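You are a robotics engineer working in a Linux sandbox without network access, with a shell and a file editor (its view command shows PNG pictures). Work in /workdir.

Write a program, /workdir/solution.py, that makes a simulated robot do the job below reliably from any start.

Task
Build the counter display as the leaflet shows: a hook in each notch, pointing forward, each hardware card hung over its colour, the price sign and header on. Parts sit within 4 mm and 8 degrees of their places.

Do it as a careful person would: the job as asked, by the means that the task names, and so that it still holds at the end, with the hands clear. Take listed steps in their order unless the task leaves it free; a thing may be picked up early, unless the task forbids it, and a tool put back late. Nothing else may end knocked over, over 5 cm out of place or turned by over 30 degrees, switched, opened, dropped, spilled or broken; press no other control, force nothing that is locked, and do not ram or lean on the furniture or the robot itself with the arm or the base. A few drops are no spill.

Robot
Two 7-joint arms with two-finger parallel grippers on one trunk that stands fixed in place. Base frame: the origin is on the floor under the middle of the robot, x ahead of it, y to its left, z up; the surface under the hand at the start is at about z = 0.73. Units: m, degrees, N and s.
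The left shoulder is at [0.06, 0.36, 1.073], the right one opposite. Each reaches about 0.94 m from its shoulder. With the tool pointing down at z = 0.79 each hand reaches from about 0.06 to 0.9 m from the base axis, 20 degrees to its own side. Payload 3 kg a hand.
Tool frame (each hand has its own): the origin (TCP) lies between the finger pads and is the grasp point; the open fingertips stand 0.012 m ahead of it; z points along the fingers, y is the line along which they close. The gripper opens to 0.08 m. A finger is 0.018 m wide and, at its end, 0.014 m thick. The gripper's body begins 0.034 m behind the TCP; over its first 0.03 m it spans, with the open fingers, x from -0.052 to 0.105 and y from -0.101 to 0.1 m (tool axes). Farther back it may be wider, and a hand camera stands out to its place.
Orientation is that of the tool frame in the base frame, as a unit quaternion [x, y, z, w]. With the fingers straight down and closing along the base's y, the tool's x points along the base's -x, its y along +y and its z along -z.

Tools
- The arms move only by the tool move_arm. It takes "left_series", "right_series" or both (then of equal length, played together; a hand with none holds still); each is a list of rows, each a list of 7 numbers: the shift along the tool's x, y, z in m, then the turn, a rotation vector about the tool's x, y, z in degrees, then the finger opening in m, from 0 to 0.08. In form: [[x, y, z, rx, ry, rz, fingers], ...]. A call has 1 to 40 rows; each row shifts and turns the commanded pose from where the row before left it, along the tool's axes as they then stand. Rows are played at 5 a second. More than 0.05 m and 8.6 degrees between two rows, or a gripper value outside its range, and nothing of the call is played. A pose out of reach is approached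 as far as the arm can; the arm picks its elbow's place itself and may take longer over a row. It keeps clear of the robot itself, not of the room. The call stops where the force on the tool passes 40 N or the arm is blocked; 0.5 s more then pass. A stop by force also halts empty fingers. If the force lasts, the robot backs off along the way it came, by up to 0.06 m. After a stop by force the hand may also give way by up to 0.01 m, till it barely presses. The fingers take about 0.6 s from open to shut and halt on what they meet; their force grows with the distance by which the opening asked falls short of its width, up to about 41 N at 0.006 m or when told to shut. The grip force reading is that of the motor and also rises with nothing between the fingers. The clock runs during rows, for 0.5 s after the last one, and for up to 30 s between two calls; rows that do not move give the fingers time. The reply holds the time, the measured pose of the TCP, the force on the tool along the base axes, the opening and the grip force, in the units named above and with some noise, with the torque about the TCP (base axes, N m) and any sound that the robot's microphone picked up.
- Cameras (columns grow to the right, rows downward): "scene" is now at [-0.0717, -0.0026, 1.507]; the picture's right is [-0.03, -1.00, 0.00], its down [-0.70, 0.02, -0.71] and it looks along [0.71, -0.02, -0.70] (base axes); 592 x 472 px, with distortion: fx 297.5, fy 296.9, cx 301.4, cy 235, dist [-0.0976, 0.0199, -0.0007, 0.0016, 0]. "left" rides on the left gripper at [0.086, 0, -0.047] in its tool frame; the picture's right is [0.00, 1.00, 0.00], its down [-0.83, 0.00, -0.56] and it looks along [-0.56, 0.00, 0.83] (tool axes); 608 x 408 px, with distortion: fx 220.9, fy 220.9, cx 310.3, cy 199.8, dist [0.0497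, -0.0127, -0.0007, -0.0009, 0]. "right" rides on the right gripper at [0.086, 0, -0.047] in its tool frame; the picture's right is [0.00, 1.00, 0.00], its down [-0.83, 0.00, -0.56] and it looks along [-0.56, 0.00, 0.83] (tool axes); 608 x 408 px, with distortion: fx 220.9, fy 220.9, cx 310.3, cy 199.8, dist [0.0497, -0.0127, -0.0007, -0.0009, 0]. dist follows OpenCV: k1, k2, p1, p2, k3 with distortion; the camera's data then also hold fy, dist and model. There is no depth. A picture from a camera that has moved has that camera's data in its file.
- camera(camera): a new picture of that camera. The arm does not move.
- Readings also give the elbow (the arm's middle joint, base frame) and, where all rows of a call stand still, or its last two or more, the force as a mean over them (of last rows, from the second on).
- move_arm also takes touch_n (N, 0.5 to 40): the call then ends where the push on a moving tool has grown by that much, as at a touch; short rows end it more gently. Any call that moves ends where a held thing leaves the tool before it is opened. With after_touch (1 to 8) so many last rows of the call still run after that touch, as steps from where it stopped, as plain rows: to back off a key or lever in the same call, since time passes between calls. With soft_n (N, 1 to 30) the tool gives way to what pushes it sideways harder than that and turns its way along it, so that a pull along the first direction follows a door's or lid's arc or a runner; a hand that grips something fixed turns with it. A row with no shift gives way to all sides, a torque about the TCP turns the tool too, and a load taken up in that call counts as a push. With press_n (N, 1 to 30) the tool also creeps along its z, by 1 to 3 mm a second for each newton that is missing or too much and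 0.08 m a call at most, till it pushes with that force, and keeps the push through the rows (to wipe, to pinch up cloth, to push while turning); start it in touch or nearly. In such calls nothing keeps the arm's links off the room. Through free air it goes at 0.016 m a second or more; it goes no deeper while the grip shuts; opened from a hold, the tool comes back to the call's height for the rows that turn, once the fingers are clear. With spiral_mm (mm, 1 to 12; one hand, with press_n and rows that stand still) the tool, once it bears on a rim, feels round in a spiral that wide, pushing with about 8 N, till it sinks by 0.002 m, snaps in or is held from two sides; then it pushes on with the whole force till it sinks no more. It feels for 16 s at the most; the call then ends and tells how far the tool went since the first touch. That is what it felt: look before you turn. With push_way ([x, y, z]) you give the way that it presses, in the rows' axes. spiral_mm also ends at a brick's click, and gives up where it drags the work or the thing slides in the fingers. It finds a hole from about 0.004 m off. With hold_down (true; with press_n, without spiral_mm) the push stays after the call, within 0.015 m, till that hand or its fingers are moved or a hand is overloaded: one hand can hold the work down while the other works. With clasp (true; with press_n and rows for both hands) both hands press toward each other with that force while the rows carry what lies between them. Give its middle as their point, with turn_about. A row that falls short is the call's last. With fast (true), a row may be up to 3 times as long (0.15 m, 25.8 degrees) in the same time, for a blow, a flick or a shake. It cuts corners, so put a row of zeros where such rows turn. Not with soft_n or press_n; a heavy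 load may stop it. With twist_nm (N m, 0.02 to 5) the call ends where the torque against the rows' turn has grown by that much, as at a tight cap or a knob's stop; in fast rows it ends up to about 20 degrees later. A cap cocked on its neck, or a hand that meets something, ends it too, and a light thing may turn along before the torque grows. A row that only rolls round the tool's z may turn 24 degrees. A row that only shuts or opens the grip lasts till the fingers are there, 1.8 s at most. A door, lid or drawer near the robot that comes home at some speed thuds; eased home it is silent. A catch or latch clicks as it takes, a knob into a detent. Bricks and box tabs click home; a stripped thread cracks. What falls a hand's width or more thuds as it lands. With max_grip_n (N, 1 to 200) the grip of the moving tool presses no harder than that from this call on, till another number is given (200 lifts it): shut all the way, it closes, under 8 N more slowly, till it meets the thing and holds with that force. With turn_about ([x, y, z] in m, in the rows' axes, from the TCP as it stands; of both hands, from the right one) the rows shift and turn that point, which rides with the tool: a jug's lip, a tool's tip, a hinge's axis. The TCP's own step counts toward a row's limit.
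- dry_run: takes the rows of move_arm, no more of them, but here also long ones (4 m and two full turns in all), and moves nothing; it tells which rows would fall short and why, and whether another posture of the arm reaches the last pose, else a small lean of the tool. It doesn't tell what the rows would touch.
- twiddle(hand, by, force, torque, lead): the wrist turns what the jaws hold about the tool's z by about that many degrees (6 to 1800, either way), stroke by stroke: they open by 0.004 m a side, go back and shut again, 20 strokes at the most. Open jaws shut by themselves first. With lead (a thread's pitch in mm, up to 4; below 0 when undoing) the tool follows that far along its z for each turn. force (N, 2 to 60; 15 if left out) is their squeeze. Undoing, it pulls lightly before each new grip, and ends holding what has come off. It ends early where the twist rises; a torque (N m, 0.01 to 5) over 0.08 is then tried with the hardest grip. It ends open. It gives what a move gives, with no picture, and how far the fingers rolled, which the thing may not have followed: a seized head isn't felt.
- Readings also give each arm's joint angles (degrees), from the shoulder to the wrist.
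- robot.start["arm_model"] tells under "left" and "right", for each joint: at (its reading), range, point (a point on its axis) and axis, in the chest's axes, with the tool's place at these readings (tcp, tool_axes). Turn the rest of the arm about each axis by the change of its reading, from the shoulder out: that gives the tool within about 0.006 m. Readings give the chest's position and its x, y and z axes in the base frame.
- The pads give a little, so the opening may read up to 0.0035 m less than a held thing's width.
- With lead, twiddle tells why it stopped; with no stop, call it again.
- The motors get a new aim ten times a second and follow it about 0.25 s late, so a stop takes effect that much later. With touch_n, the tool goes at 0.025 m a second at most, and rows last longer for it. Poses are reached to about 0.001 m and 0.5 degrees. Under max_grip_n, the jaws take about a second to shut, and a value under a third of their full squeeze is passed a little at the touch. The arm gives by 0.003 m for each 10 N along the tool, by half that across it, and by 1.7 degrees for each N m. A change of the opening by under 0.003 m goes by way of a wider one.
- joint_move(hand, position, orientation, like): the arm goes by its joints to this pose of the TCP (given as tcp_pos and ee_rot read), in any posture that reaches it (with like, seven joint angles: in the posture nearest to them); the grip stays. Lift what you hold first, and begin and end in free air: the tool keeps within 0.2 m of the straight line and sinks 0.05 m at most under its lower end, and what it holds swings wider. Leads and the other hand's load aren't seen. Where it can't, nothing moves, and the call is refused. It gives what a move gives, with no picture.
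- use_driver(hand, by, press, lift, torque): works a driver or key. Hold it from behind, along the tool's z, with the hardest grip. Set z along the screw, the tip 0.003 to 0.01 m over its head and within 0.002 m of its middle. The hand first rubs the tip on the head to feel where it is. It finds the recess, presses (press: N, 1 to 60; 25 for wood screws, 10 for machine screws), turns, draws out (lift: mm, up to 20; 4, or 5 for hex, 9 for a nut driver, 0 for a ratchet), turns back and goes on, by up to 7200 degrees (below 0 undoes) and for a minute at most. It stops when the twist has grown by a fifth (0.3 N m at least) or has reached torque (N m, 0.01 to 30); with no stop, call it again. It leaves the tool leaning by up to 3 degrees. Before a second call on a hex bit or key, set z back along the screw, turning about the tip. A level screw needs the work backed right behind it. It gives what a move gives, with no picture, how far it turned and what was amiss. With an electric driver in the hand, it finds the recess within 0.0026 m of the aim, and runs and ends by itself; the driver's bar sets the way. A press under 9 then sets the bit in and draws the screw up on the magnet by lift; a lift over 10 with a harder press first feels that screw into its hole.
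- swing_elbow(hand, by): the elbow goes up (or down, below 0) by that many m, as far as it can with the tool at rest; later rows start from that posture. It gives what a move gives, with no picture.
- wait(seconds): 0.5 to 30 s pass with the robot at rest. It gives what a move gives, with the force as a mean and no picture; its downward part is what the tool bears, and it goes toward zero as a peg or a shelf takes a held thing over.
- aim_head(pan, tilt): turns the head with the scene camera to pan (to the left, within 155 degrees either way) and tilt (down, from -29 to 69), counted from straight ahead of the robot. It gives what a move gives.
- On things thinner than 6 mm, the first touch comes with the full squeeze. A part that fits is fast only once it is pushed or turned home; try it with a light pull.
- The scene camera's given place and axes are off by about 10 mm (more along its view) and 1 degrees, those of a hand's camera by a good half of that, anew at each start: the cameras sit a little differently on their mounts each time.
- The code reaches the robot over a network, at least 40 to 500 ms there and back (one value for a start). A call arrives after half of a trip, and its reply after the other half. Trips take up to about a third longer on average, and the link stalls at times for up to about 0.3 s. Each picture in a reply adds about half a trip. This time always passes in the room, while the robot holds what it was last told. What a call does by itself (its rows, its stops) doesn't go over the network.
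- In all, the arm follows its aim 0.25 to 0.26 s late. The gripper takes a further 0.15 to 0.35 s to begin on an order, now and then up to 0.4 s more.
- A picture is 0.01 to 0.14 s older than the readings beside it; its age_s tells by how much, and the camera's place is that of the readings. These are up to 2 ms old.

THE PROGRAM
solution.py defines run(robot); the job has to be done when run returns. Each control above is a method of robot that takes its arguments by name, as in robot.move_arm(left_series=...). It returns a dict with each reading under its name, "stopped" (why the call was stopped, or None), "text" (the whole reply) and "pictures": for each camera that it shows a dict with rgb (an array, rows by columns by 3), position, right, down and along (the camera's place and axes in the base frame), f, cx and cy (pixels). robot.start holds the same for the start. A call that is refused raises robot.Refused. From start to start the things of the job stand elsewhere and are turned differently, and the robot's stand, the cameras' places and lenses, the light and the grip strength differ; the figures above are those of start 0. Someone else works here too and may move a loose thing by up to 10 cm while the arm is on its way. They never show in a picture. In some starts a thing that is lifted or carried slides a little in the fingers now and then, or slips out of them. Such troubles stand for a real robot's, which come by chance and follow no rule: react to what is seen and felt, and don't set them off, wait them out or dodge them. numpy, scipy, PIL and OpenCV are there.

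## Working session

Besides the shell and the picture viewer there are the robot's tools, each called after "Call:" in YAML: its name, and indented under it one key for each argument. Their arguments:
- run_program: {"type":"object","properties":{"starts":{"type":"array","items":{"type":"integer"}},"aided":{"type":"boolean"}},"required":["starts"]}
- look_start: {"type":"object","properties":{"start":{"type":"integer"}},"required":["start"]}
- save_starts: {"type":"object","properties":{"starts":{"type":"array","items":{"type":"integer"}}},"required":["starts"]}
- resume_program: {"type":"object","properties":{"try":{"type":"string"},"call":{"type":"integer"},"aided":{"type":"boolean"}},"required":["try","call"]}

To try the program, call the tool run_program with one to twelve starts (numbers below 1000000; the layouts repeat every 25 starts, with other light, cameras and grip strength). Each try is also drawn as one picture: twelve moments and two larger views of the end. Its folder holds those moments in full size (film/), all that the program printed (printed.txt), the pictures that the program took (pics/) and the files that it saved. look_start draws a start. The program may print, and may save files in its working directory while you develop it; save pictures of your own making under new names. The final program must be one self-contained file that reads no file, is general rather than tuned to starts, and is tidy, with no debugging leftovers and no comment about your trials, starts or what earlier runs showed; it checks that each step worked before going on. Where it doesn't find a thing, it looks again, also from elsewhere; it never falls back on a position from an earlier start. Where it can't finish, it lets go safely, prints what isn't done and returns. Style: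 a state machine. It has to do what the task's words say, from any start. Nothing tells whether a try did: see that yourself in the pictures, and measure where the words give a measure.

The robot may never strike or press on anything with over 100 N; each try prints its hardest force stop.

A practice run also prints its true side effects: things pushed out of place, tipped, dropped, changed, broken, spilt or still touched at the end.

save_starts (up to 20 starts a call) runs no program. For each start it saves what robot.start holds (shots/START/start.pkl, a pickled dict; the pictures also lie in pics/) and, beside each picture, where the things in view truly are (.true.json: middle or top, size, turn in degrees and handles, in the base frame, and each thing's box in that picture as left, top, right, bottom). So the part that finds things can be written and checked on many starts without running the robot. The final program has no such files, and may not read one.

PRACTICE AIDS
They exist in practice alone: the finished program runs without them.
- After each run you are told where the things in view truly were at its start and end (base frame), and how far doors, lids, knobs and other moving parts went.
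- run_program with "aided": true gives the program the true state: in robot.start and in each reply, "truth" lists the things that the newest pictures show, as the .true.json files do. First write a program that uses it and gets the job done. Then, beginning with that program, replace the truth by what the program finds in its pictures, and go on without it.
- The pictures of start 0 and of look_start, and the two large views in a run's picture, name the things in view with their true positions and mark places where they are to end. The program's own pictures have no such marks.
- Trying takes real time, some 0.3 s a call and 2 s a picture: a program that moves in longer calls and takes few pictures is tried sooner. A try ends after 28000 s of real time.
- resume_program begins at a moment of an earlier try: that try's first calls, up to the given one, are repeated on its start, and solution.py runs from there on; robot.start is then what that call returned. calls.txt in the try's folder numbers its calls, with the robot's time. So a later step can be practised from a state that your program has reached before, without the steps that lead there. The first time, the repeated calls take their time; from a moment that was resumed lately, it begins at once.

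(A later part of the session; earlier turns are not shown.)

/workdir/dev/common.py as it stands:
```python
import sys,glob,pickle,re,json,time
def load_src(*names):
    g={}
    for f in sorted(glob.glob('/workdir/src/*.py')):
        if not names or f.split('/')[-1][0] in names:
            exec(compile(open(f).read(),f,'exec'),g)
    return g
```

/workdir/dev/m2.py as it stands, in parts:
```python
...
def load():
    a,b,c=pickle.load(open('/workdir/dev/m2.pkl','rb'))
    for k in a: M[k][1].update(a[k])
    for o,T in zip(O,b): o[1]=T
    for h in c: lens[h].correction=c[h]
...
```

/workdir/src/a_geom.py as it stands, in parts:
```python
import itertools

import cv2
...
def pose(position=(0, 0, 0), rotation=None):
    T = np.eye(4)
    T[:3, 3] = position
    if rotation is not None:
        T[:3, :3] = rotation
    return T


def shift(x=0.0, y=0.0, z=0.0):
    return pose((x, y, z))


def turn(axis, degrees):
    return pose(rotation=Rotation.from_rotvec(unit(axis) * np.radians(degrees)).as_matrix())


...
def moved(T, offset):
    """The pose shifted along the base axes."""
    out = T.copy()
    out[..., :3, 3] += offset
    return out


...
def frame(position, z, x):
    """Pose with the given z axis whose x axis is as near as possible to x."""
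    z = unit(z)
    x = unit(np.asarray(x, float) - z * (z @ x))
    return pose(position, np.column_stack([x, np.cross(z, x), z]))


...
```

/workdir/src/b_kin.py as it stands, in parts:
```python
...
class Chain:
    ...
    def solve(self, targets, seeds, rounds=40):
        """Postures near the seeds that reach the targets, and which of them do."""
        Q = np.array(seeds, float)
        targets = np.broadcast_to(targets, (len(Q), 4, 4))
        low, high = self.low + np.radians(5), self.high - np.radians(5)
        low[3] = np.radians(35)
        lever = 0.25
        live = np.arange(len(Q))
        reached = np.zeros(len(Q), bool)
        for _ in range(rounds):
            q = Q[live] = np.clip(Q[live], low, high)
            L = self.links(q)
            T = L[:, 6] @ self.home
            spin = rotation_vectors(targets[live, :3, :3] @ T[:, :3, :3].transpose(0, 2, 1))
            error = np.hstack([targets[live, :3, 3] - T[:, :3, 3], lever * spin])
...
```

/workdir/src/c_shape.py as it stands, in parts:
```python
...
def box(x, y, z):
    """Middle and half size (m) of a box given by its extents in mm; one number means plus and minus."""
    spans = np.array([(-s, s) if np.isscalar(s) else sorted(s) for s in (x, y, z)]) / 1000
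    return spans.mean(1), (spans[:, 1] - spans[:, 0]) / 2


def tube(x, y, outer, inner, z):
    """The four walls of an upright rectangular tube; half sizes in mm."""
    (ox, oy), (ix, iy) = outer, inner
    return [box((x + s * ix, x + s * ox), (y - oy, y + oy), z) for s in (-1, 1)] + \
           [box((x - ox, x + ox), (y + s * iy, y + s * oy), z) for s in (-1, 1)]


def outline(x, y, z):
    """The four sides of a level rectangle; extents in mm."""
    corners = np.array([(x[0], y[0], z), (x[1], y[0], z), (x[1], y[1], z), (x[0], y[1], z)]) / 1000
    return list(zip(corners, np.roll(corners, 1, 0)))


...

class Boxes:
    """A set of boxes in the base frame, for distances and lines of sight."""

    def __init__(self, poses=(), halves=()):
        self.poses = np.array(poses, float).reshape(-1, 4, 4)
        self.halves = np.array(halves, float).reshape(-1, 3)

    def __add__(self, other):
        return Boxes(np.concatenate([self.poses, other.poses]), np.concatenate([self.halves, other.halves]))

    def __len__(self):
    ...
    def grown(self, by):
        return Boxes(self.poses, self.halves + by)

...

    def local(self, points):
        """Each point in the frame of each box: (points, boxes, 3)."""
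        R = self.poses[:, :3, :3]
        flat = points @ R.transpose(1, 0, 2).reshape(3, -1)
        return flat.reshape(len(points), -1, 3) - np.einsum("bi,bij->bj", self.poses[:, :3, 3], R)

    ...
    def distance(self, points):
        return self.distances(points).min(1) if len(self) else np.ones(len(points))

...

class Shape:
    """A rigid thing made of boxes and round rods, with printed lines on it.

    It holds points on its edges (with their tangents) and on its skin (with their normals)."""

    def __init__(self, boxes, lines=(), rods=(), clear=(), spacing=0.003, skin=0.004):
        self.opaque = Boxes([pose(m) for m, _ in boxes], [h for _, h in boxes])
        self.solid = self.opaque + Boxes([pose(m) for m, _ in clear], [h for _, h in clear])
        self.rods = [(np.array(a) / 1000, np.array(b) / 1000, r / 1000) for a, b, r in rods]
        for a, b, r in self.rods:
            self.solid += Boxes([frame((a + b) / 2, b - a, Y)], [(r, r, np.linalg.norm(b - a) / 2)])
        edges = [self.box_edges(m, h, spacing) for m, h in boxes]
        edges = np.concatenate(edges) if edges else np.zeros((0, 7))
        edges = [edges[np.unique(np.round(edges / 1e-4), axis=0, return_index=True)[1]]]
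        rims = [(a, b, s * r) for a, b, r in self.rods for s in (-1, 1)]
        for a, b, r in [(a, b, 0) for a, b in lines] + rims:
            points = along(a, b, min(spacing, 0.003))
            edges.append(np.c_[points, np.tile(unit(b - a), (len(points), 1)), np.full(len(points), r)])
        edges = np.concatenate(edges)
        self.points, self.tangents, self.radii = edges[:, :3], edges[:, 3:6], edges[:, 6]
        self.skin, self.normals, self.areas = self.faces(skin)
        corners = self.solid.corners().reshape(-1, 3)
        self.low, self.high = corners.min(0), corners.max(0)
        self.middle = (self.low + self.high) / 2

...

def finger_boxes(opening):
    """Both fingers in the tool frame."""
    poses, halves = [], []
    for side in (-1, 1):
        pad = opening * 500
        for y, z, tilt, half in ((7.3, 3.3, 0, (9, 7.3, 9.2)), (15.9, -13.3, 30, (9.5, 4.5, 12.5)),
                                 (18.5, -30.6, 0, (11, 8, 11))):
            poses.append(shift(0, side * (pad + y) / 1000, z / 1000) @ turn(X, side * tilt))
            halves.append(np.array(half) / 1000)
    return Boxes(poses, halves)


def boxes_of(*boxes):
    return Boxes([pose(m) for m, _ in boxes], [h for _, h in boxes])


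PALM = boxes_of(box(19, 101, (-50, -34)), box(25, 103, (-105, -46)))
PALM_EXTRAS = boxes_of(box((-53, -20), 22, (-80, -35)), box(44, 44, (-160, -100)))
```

View /workdir/v/a.png

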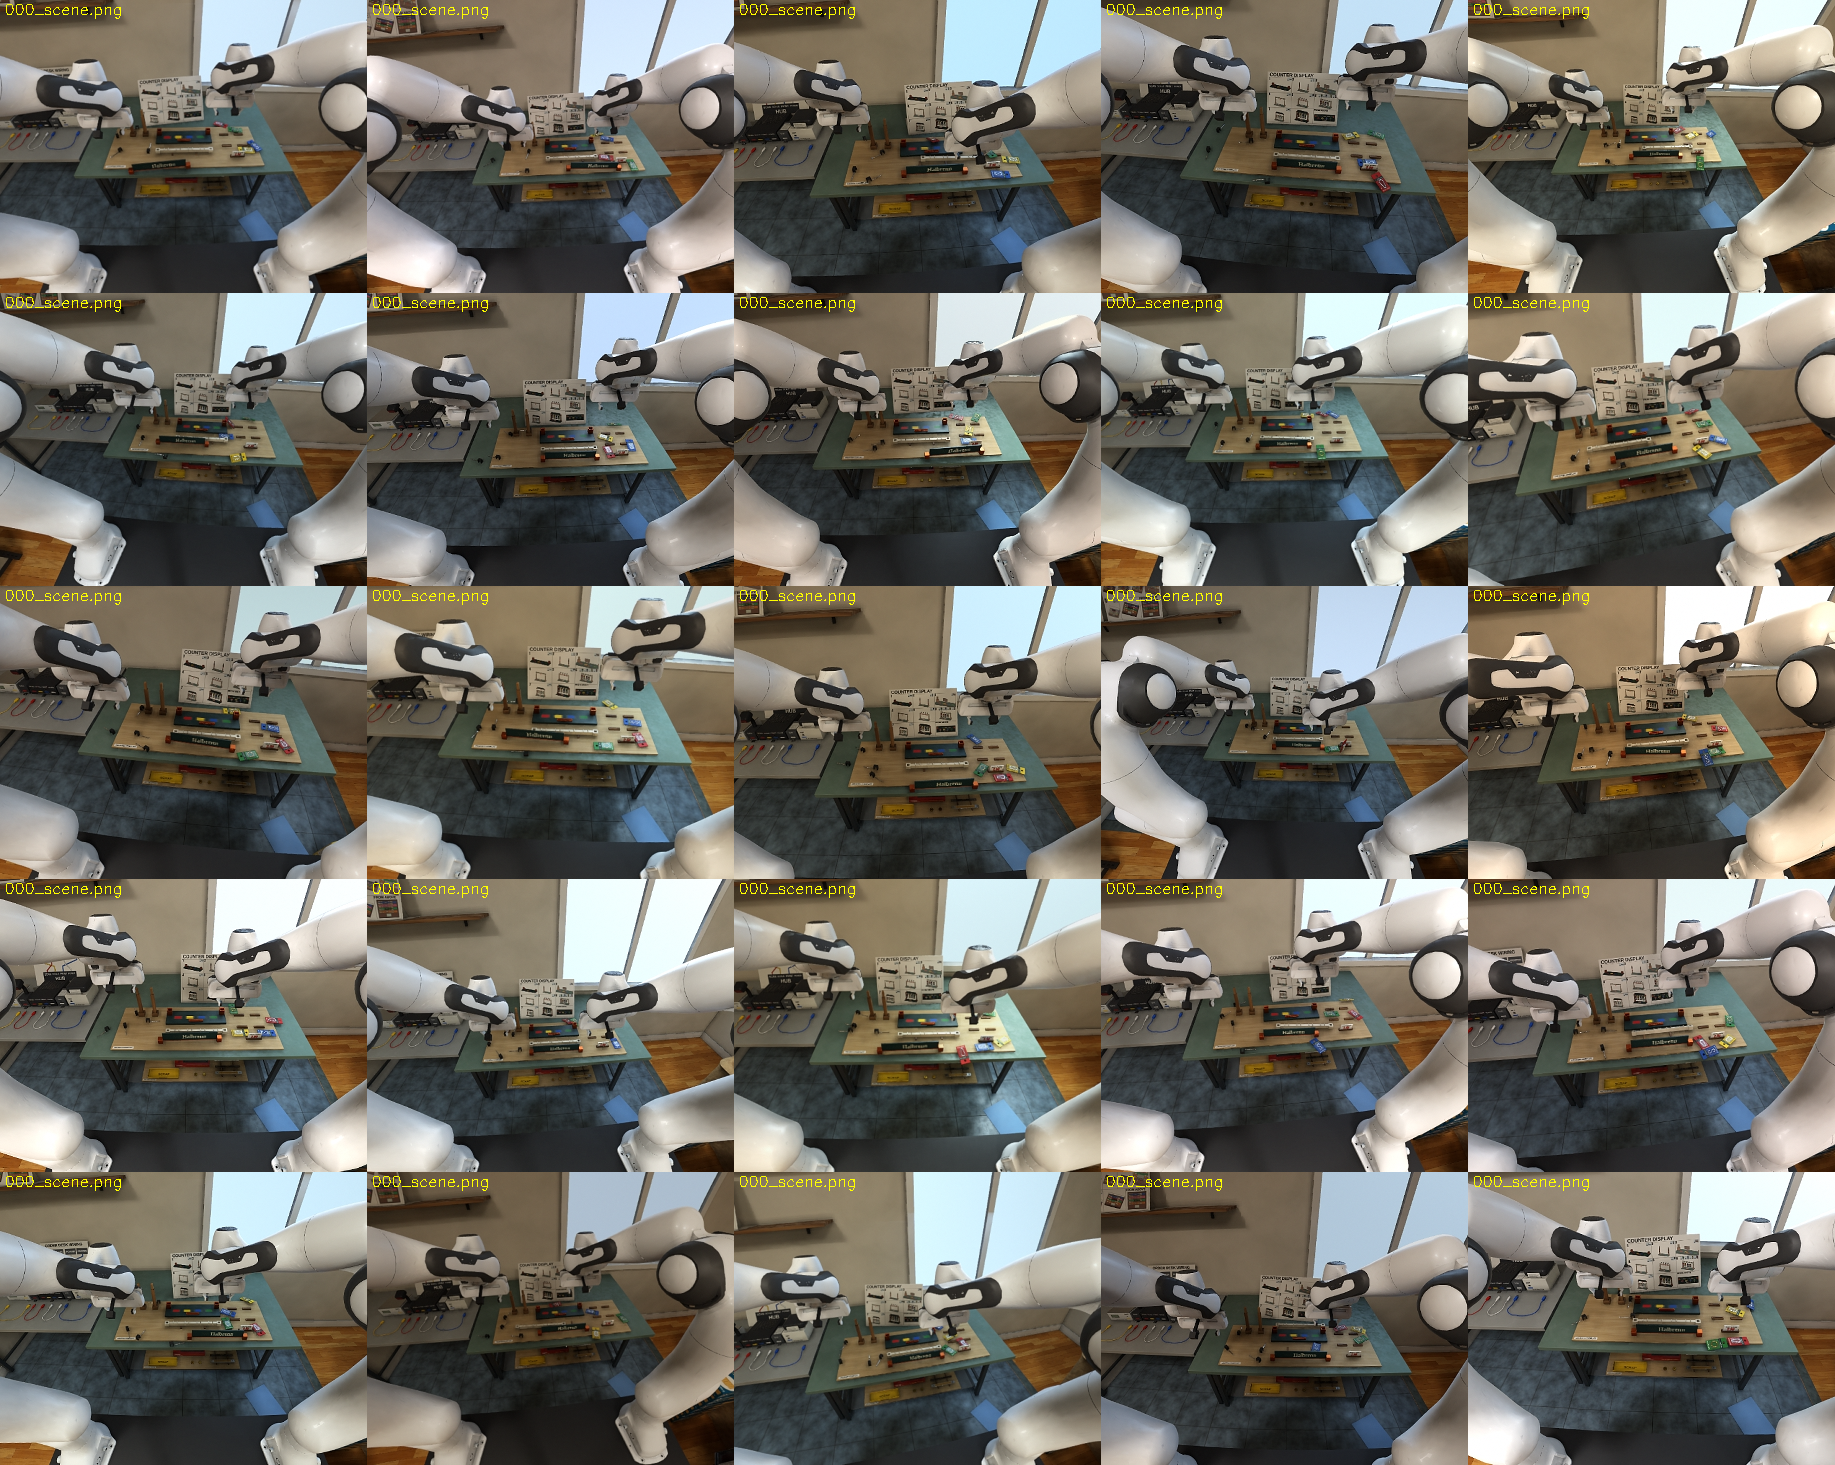

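```bash
cd /workdir
python - <<'E'
s=open('src/c_shape.py').read()
s=s.replace('''class Boxes:
    """A set of boxes in the base frame, for distances and lines of sight."""
''','''def separation(A, a, B, b):
    """Gap within each pair of boxes (poses and half sizes) along its best separating axis."""
    R = A[:, :3, :3].transpose(0, 2, 1) @ B[:, :3, :3]
    t = np.einsum("nij,ni->nj", A[:, :3, :3], B[:, :3, 3] - A[:, :3, 3])
    S = np.abs(R)
    faces_a = np.abs(t) - a - np.einsum("nij,nj->ni", S, b)
    faces_b = np.abs(np.einsum("nij,ni->nj", R, t)) - b - np.einsum("nij,ni->nj", S, a)
    i, j = [1, 2, 0], [2, 0, 1]
    edges = (np.abs(t[:, j, None] * R[:, i] - t[:, i, None] * R[:, j])
             - a[:, i, None] * S[:, j] - a[:, j, None] * S[:, i]
             - b[:, None, i] * S[:, :, j] - b[:, None, j] * S[:, :, i])
    sine = np.sqrt(np.maximum(1 - R ** 2, 1e-9))
    edges = np.where(sine > 0.05, edges / sine, -1).reshape(-1, 9)
    return np.hstack([faces_a, faces_b, edges]).max(1)


class Boxes:
    """A set of boxes, for distances and lines of sight."""
''')
s=s.replace('''    def local(self, points):''','''    def gaps(self, poses, other, most):
        """Least gap to the other boxes when these are carried to each of the poses, capped at `most`."""
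        least = np.full(len(poses), float(most))
        if not len(poses) or not len(self) or not len(other):
            return least
        mine = (poses[:, None] @ self.poses).reshape(-1, 4, 4)
        halves = np.tile(self.halves, (len(poses), 1))
        extent = np.einsum("nij,nj->ni", np.abs(mine[:, :3, :3]), halves) + most
        low, high = mine[:, :3, 3] - extent, mine[:, :3, 3] + extent
        corners = other.corners()
        their_low, their_high = corners.min(1), corners.max(1)
        near = np.flatnonzero(((their_low < high.max(0)) & (their_high > low.min(0))).all(1))
        close = np.ones((len(mine), len(near)), bool)
        for k in range(3):
            close &= (low[:, k, None] < their_high[near, k]) & (high[:, k, None] > their_low[near, k])
        n, m = np.nonzero(close)
        np.minimum.at(least, n // len(self), separation(mine[n], halves[n], other.poses[near[m]], other.halves[near[m]]))
        return least

    def local(self, points):''')
i=s.index('def finger_boxes')
s=s[:i].rstrip()+'\n'
s=s.replace('''class Shape:''','''def boxes_of(*boxes):
    return Boxes([pose(middle) for middle, _ in boxes], [half for _, half in boxes])


class Shape:''')
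s=s.replace('''        self.opaque = Boxes([pose(m) for m, _ in boxes], [h for _, h in boxes])
        self.solid = self.opaque + Boxes([pose(m) for m, _ in clear], [h for _, h in clear])
''','''        self.opaque = boxes_of(*boxes)
        self.solid = self.opaque + boxes_of(*clear)
''')
open('src/c_shape.py','w').write(s)
s=open('src/b_kin.py').read()
s=s.replace("        low[3] = np.radians(35)\n","        low[3], high[5] = np.radians((35, 125))\n")
open('src/b_kin.py','w').write(s)
s=open('src/a_geom.py').read()
s=s.replace("import itertools\n","import enum\nimport functools\nimport itertools\n")
open('src/a_geom.py','w').write(s)
E
cat > src/d_kit.py <<'E'


# ---------------------------------------------------------------- the hand and the kit (sizes in mm)

FINGER_SPARE = 0.004
STANDOFF = 0.06


def hand_boxes(opening, sweep=0.0, margin=0.0):
    """Fingers, palm and wrist in the tool frame, drawn back by `sweep`; `margin` pads all but the fingers."""
    steps = (((0, 14.6), (-6, 12.5)), ((5, 20), (-14, -1)), ((9, 26), (-26, -11)), ((10, 27), (-42, -20)))
    fingers = boxes_of(*[box(9 + (z[1] < -5), side * (500 * opening + np.array(y)), z)
                         for side in (-1, 1) for y, z in steps])
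    body = boxes_of(box(19, 101, (-50, -35)), box(24, 103, (-105, -46)), box((-53, -20), 20, (-80, -36)),
                    box((76, 114), 17, (-84, -42)), box((20, 95), 10, (-108, -70)), box(44, 100, (-150, -104)))
    hand = fingers + body.grown(margin)
    return Boxes(moved(hand.poses, -Z * sweep / 2), hand.halves + Z * sweep / 2)


class Grips:
    """Ways to hold a part: poses of the tool in the part's frame, the widths held and their merits."""

    def __init__(self, poses, widths, merits):
        self.poses, self.widths, self.merits = poses, widths, merits

    def __len__(self):
        return len(self.widths)

    def only(self, which):
        return Grips(self.poses[which], self.widths[which], self.merits[which])

    def gaps(self, T, obstacles, most, sweep=STANDOFF):
        """Room that the open hand has on its way to or from each grip on a part at T."""
        room = np.zeros(len(self))
        for width in np.unique(self.widths):
            these = self.widths == width
            hand = hand_boxes(min(width + 2 * FINGER_SPARE, 0.08), sweep, 0.004)
            room[these] = hand.gaps(T @ self.poses[these], obstacles, most)
        return room


class Kind:
    """A kind of part.

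    holds: (point, closing axis, width, merit) of the places where the fingers may take it
    twins: the motions that leave it looking the same
    rest: how it stands on a level surface when it is set aside, if it can be
    """

    def __init__(self, name, shape, holds, twins, rest=None):
        self.name, self.shape, self.holds, self.rest = name, shape, holds, rest
        self.twins = [np.eye(4)] + twins
        self.length = (shape.high - shape.low).max()

    @functools.cached_property
    def grips(self):
        pad = np.array([(x, 0, z) for x in np.linspace(-8, 8, 13) for z in np.linspace(-5, 11, 13)]) / 1000
        found = []
        for point, axis, width, merit in self.holds:
            point, width = np.array(point) / 1000, width / 1000
            facing = frame(point, np.roll(axis, 1), np.roll(axis, 2))
            poses = np.array([facing @ turn(Y, degrees) @ shift(z=depth) for degrees in range(0, 360, 15)
                              for depth in np.arange(-12.5, 2, 1.5) / 1000])
            touched = np.einsum("nij,pj->npi", poses[:, :3, :3], pad + Y * (width / 2 - 4e-4)) + poses[:, None, :3, 3]
            touched = (self.shape.solid.distance(touched.reshape(-1, 3)) < 0).reshape(len(poses), -1)
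            count = touched.sum(1)
            centre = touched @ pad / np.maximum(count, 1)[:, None]
            spread = np.sqrt(np.maximum(touched @ (pad ** 2).sum(1) / np.maximum(count, 1) - (centre ** 2).sum(1), 0))
            bite = np.where(touched, 0.012 - pad[:, 2], 0).max(1)
            merits = merit + spread / 0.006 + np.minimum(bite, 0.012) / 0.012
            free = ((count >= 4) & (spread > 0.002) & (bite > 0.003)
                    & (hand_boxes(width + 0.001, 0, 0.004).gaps(poses, self.shape.solid, 0.001) > 3e-4))
            found += [(T @ turn(Z, roll), width, m) for T, m in zip(poses[free], merits[free]) for roll in (0, 180)]
        grips = Grips(*map(np.array, zip(*found)))
        return grips.only(grips.gaps(np.eye(4), self.shape.solid, 0.001) > 3e-4)


def ring(x, z, radius):
    """A circle round an axis along x, as twelve lines."""
    turns = np.linspace(0, 2 * np.pi, 13)
    points = np.c_[np.full(13, x), radius * np.cos(turns), z + radius * np.sin(turns)] / 1000
    return list(zip(points[:-1], points[1:]))


HALF_TURN = [turn(Z, 180)]
POST_Y = (-150, 150)
NOTCH_Y = (-102, -34, 34, 102)

POST = Kind("post", Shape([box(9, 9, (0, 146)), box(6, 6, (146, 188)), box(4.7, 4.7, (188, 191))]),
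            [((0, 0, z), axis, 18, -abs(z - 95) / 300) for z in (25, 70, 100, 130) for axis in (X, Y)]
            + [((0, 0, 172), axis, 12, -0.4) for axis in (X, Y)],
            [turn(Z, degrees) for degrees in (90, 180, 270)])

PRICE = Kind("price sign", Shape([box(2, 35, (0, 42))]),
             [((0, y, 32), X, 4, -abs(y) / 100) for y in (-20, 0, 20)] + [((0, 0, z), Y, 70, -0.3) for z in (18, 31)],
             HALF_TURN)

CROSSBAR = Kind("crossbar", Shape([box(7, 138, (0, 20))]
                                  + [wall for y in POST_Y for wall in tube(0, y, (12, 12), (6.5, 6.5), (0, 20))]
                                  + [box(7, (y + s * 10, y + s * 13), (20, 24)) for y in NOTCH_Y for s in (-1, 1)]),
                [((0, y, 11), X, 14, -abs(y) / 250) for y in (-118, -68, -34, 0, 34, 68, 118)]
                + [((0, y, 10), Z, 20, -0.2 - abs(y) / 250) for y in (-68, 0, 68)],
                HALF_TURN, np.eye(4))

HEADER = Kind("header", Shape([box(3, 138, (17, 66))] + [box(12, (y - 12, y + 12), (0, 30)) for y in POST_Y]),
              [((0, y, 54), X, 6, -abs(y) / 250) for y in (-110, -70, -35, 0, 35, 70, 110)]
              + [((0, y, 41.5), Z, 49, -0.2 - abs(y) / 250) for y in (-70, 0, 70)],
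              HALF_TURN, np.eye(4))

HOOK = Kind("hook", Shape([box(10.3, 8, (21.8, 24.6)), box((7.6, 10.3), 8, (0, 21.8)), box((-10.3, -7.6), 8, (0, 21.8))],
                          rods=[((-10.3, 0, 3.3), (-59, 0, 3.3), 1.6), ((-59, 0, 3.3), (-68, 0, 8.8), 1.6)],
                          spacing=0.002, skin=0.003),
            [((0, 0, 17), Y, 16, 0), ((0, 0, 15), X, 20.6, 0)], [], np.eye(4))

CARD = Kind("card", Shape([box(1, 23, 46)], clear=[box(7, 16, (-34, 10))],
                          lines=[line for x in (-1.1, 1.1) for line in ring(x, 32, 5.3)]
                          + [(np.array([x, -23, z]) / 1000, np.array([x, 23, z]) / 1000)
                             for x in (-1.1, 1.1) for z in (14, 23)]),
            [((0, 0, z), Y, 46, 0) for z in (-34, -14, 6)] + [((x, 0, -12), Y, 32, 0) for x in (-4, 4)],
            HALF_TURN, shift(z=0.007) @ turn(Y, -90))

PATCH_X, PLINTH_TOP, SOCKET_X, SLOT_X = 56, 16, 86, 25
PATCHES = {"red": 102, "yellow": 34, "blue": -34, "green": -102}

PLINTH = Shape([box((7.5, 116.5), 169.5, (0, PLINTH_TOP))]
               + [wall for y in POST_Y for wall in tube(SOCKET_X, y, (14, 14), (10, 10), (PLINTH_TOP, 52))]
               + tube(SLOT_X, 0, (5.6, 39.7), (3, 36.5), (PLINTH_TOP, 24)),
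               lines=[line for y in PATCHES.values()
                      for line in outline((PATCH_X - 11.4, PATCH_X + 11.4), (y - 21.4, y + 21.4), PLINTH_TOP + 0.11)],
               spacing=0.004, skin=0.01)

BOARD = boxes_of(box(170, 440, (-10, 0)))
HOLDERS = boxes_of(*[wall for y in (240, 320) for wall in tube(100, y, (17.7, 17.7), (11, 11), (0, 22.4))],
                   *[box((x - 5.5, x + 5.5), (y - 29, y + 29), (0, 10.5)) for x in (-12, 84) for y in (-255, -345)],
                   *tube(-100, -300, (6, 41), (3, 37), (0, 10.3)),
                   *[box((-85, -35), (y - 5, y + 5), (0, 8)) for y in (-68, 68)])
TABLE = boxes_of(box((-235, 600), 900, (-60, -10)))
LEAFLET = boxes_of(box((235, 400), 260, (-10, 270)))
E
cat > dev/t_kit.py <<'E'
from common import *
t=time.time()
globals().update(load_src('a','b','c','d'))
print(time.time()-t)
for k in (POST,PRICE,CROSSBAR,HEADER,HOOK,CARD):
    t=time.time(); g=k.grips; print(k.name,len(g),{w:(int((g.widths==w).sum()),round(g.merits[g.widths==w].max(),2)) for w in np.unique(g.widths).tolist()},round(time.time()-t,2))
E
python dev/t_kit.py; grep -i leaflet -r runs/*/printed.txt shots/*/pics/*.true.json | head -3; python - <<'E'
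import json,glob
for s in range(25):
    d=json.load(open(f'/workdir/shots/{s}/pics/000_scene.true.json'))
    if s==0: print(d.keys(), {t['name'] for t in d['things']})
E
```

```text
0.5680994987487793
post 2012 {0.012: (584, np.float64(1.67)), 0.018: (1428, np.float64(2.16))} 0.23
price sign 1713 {0.004: (775, np.float64(2.18)), 0.07: (938, np.float64(1.8))} 0.09
crossbar 1135 {0.014: (787, np.float64(2.18)), 0.02: (348, np.float64(1.89))} 0.46
header 886 {0.006: (514, np.float64(2.18)), 0.049: (372, np.float64(1.78))} 0.18
hook 558 {0.016: (344, np.float64(2.57)), 0.0206: (214, np.float64(2.13))} 0.05
card 939 {0.032: (12, np.float64(1.16)), 0.046: (927, np.float64(2.14))} 0.09
dict_keys(['time_s', 'things']) {'display hook', 'blue hardware card', 'price sign', 'display plinth', 'counter display board', 'red hardware card', 'display crossbar', 'green hardware card', 'display post', 'yellow hardware card', 'header sign'}
```

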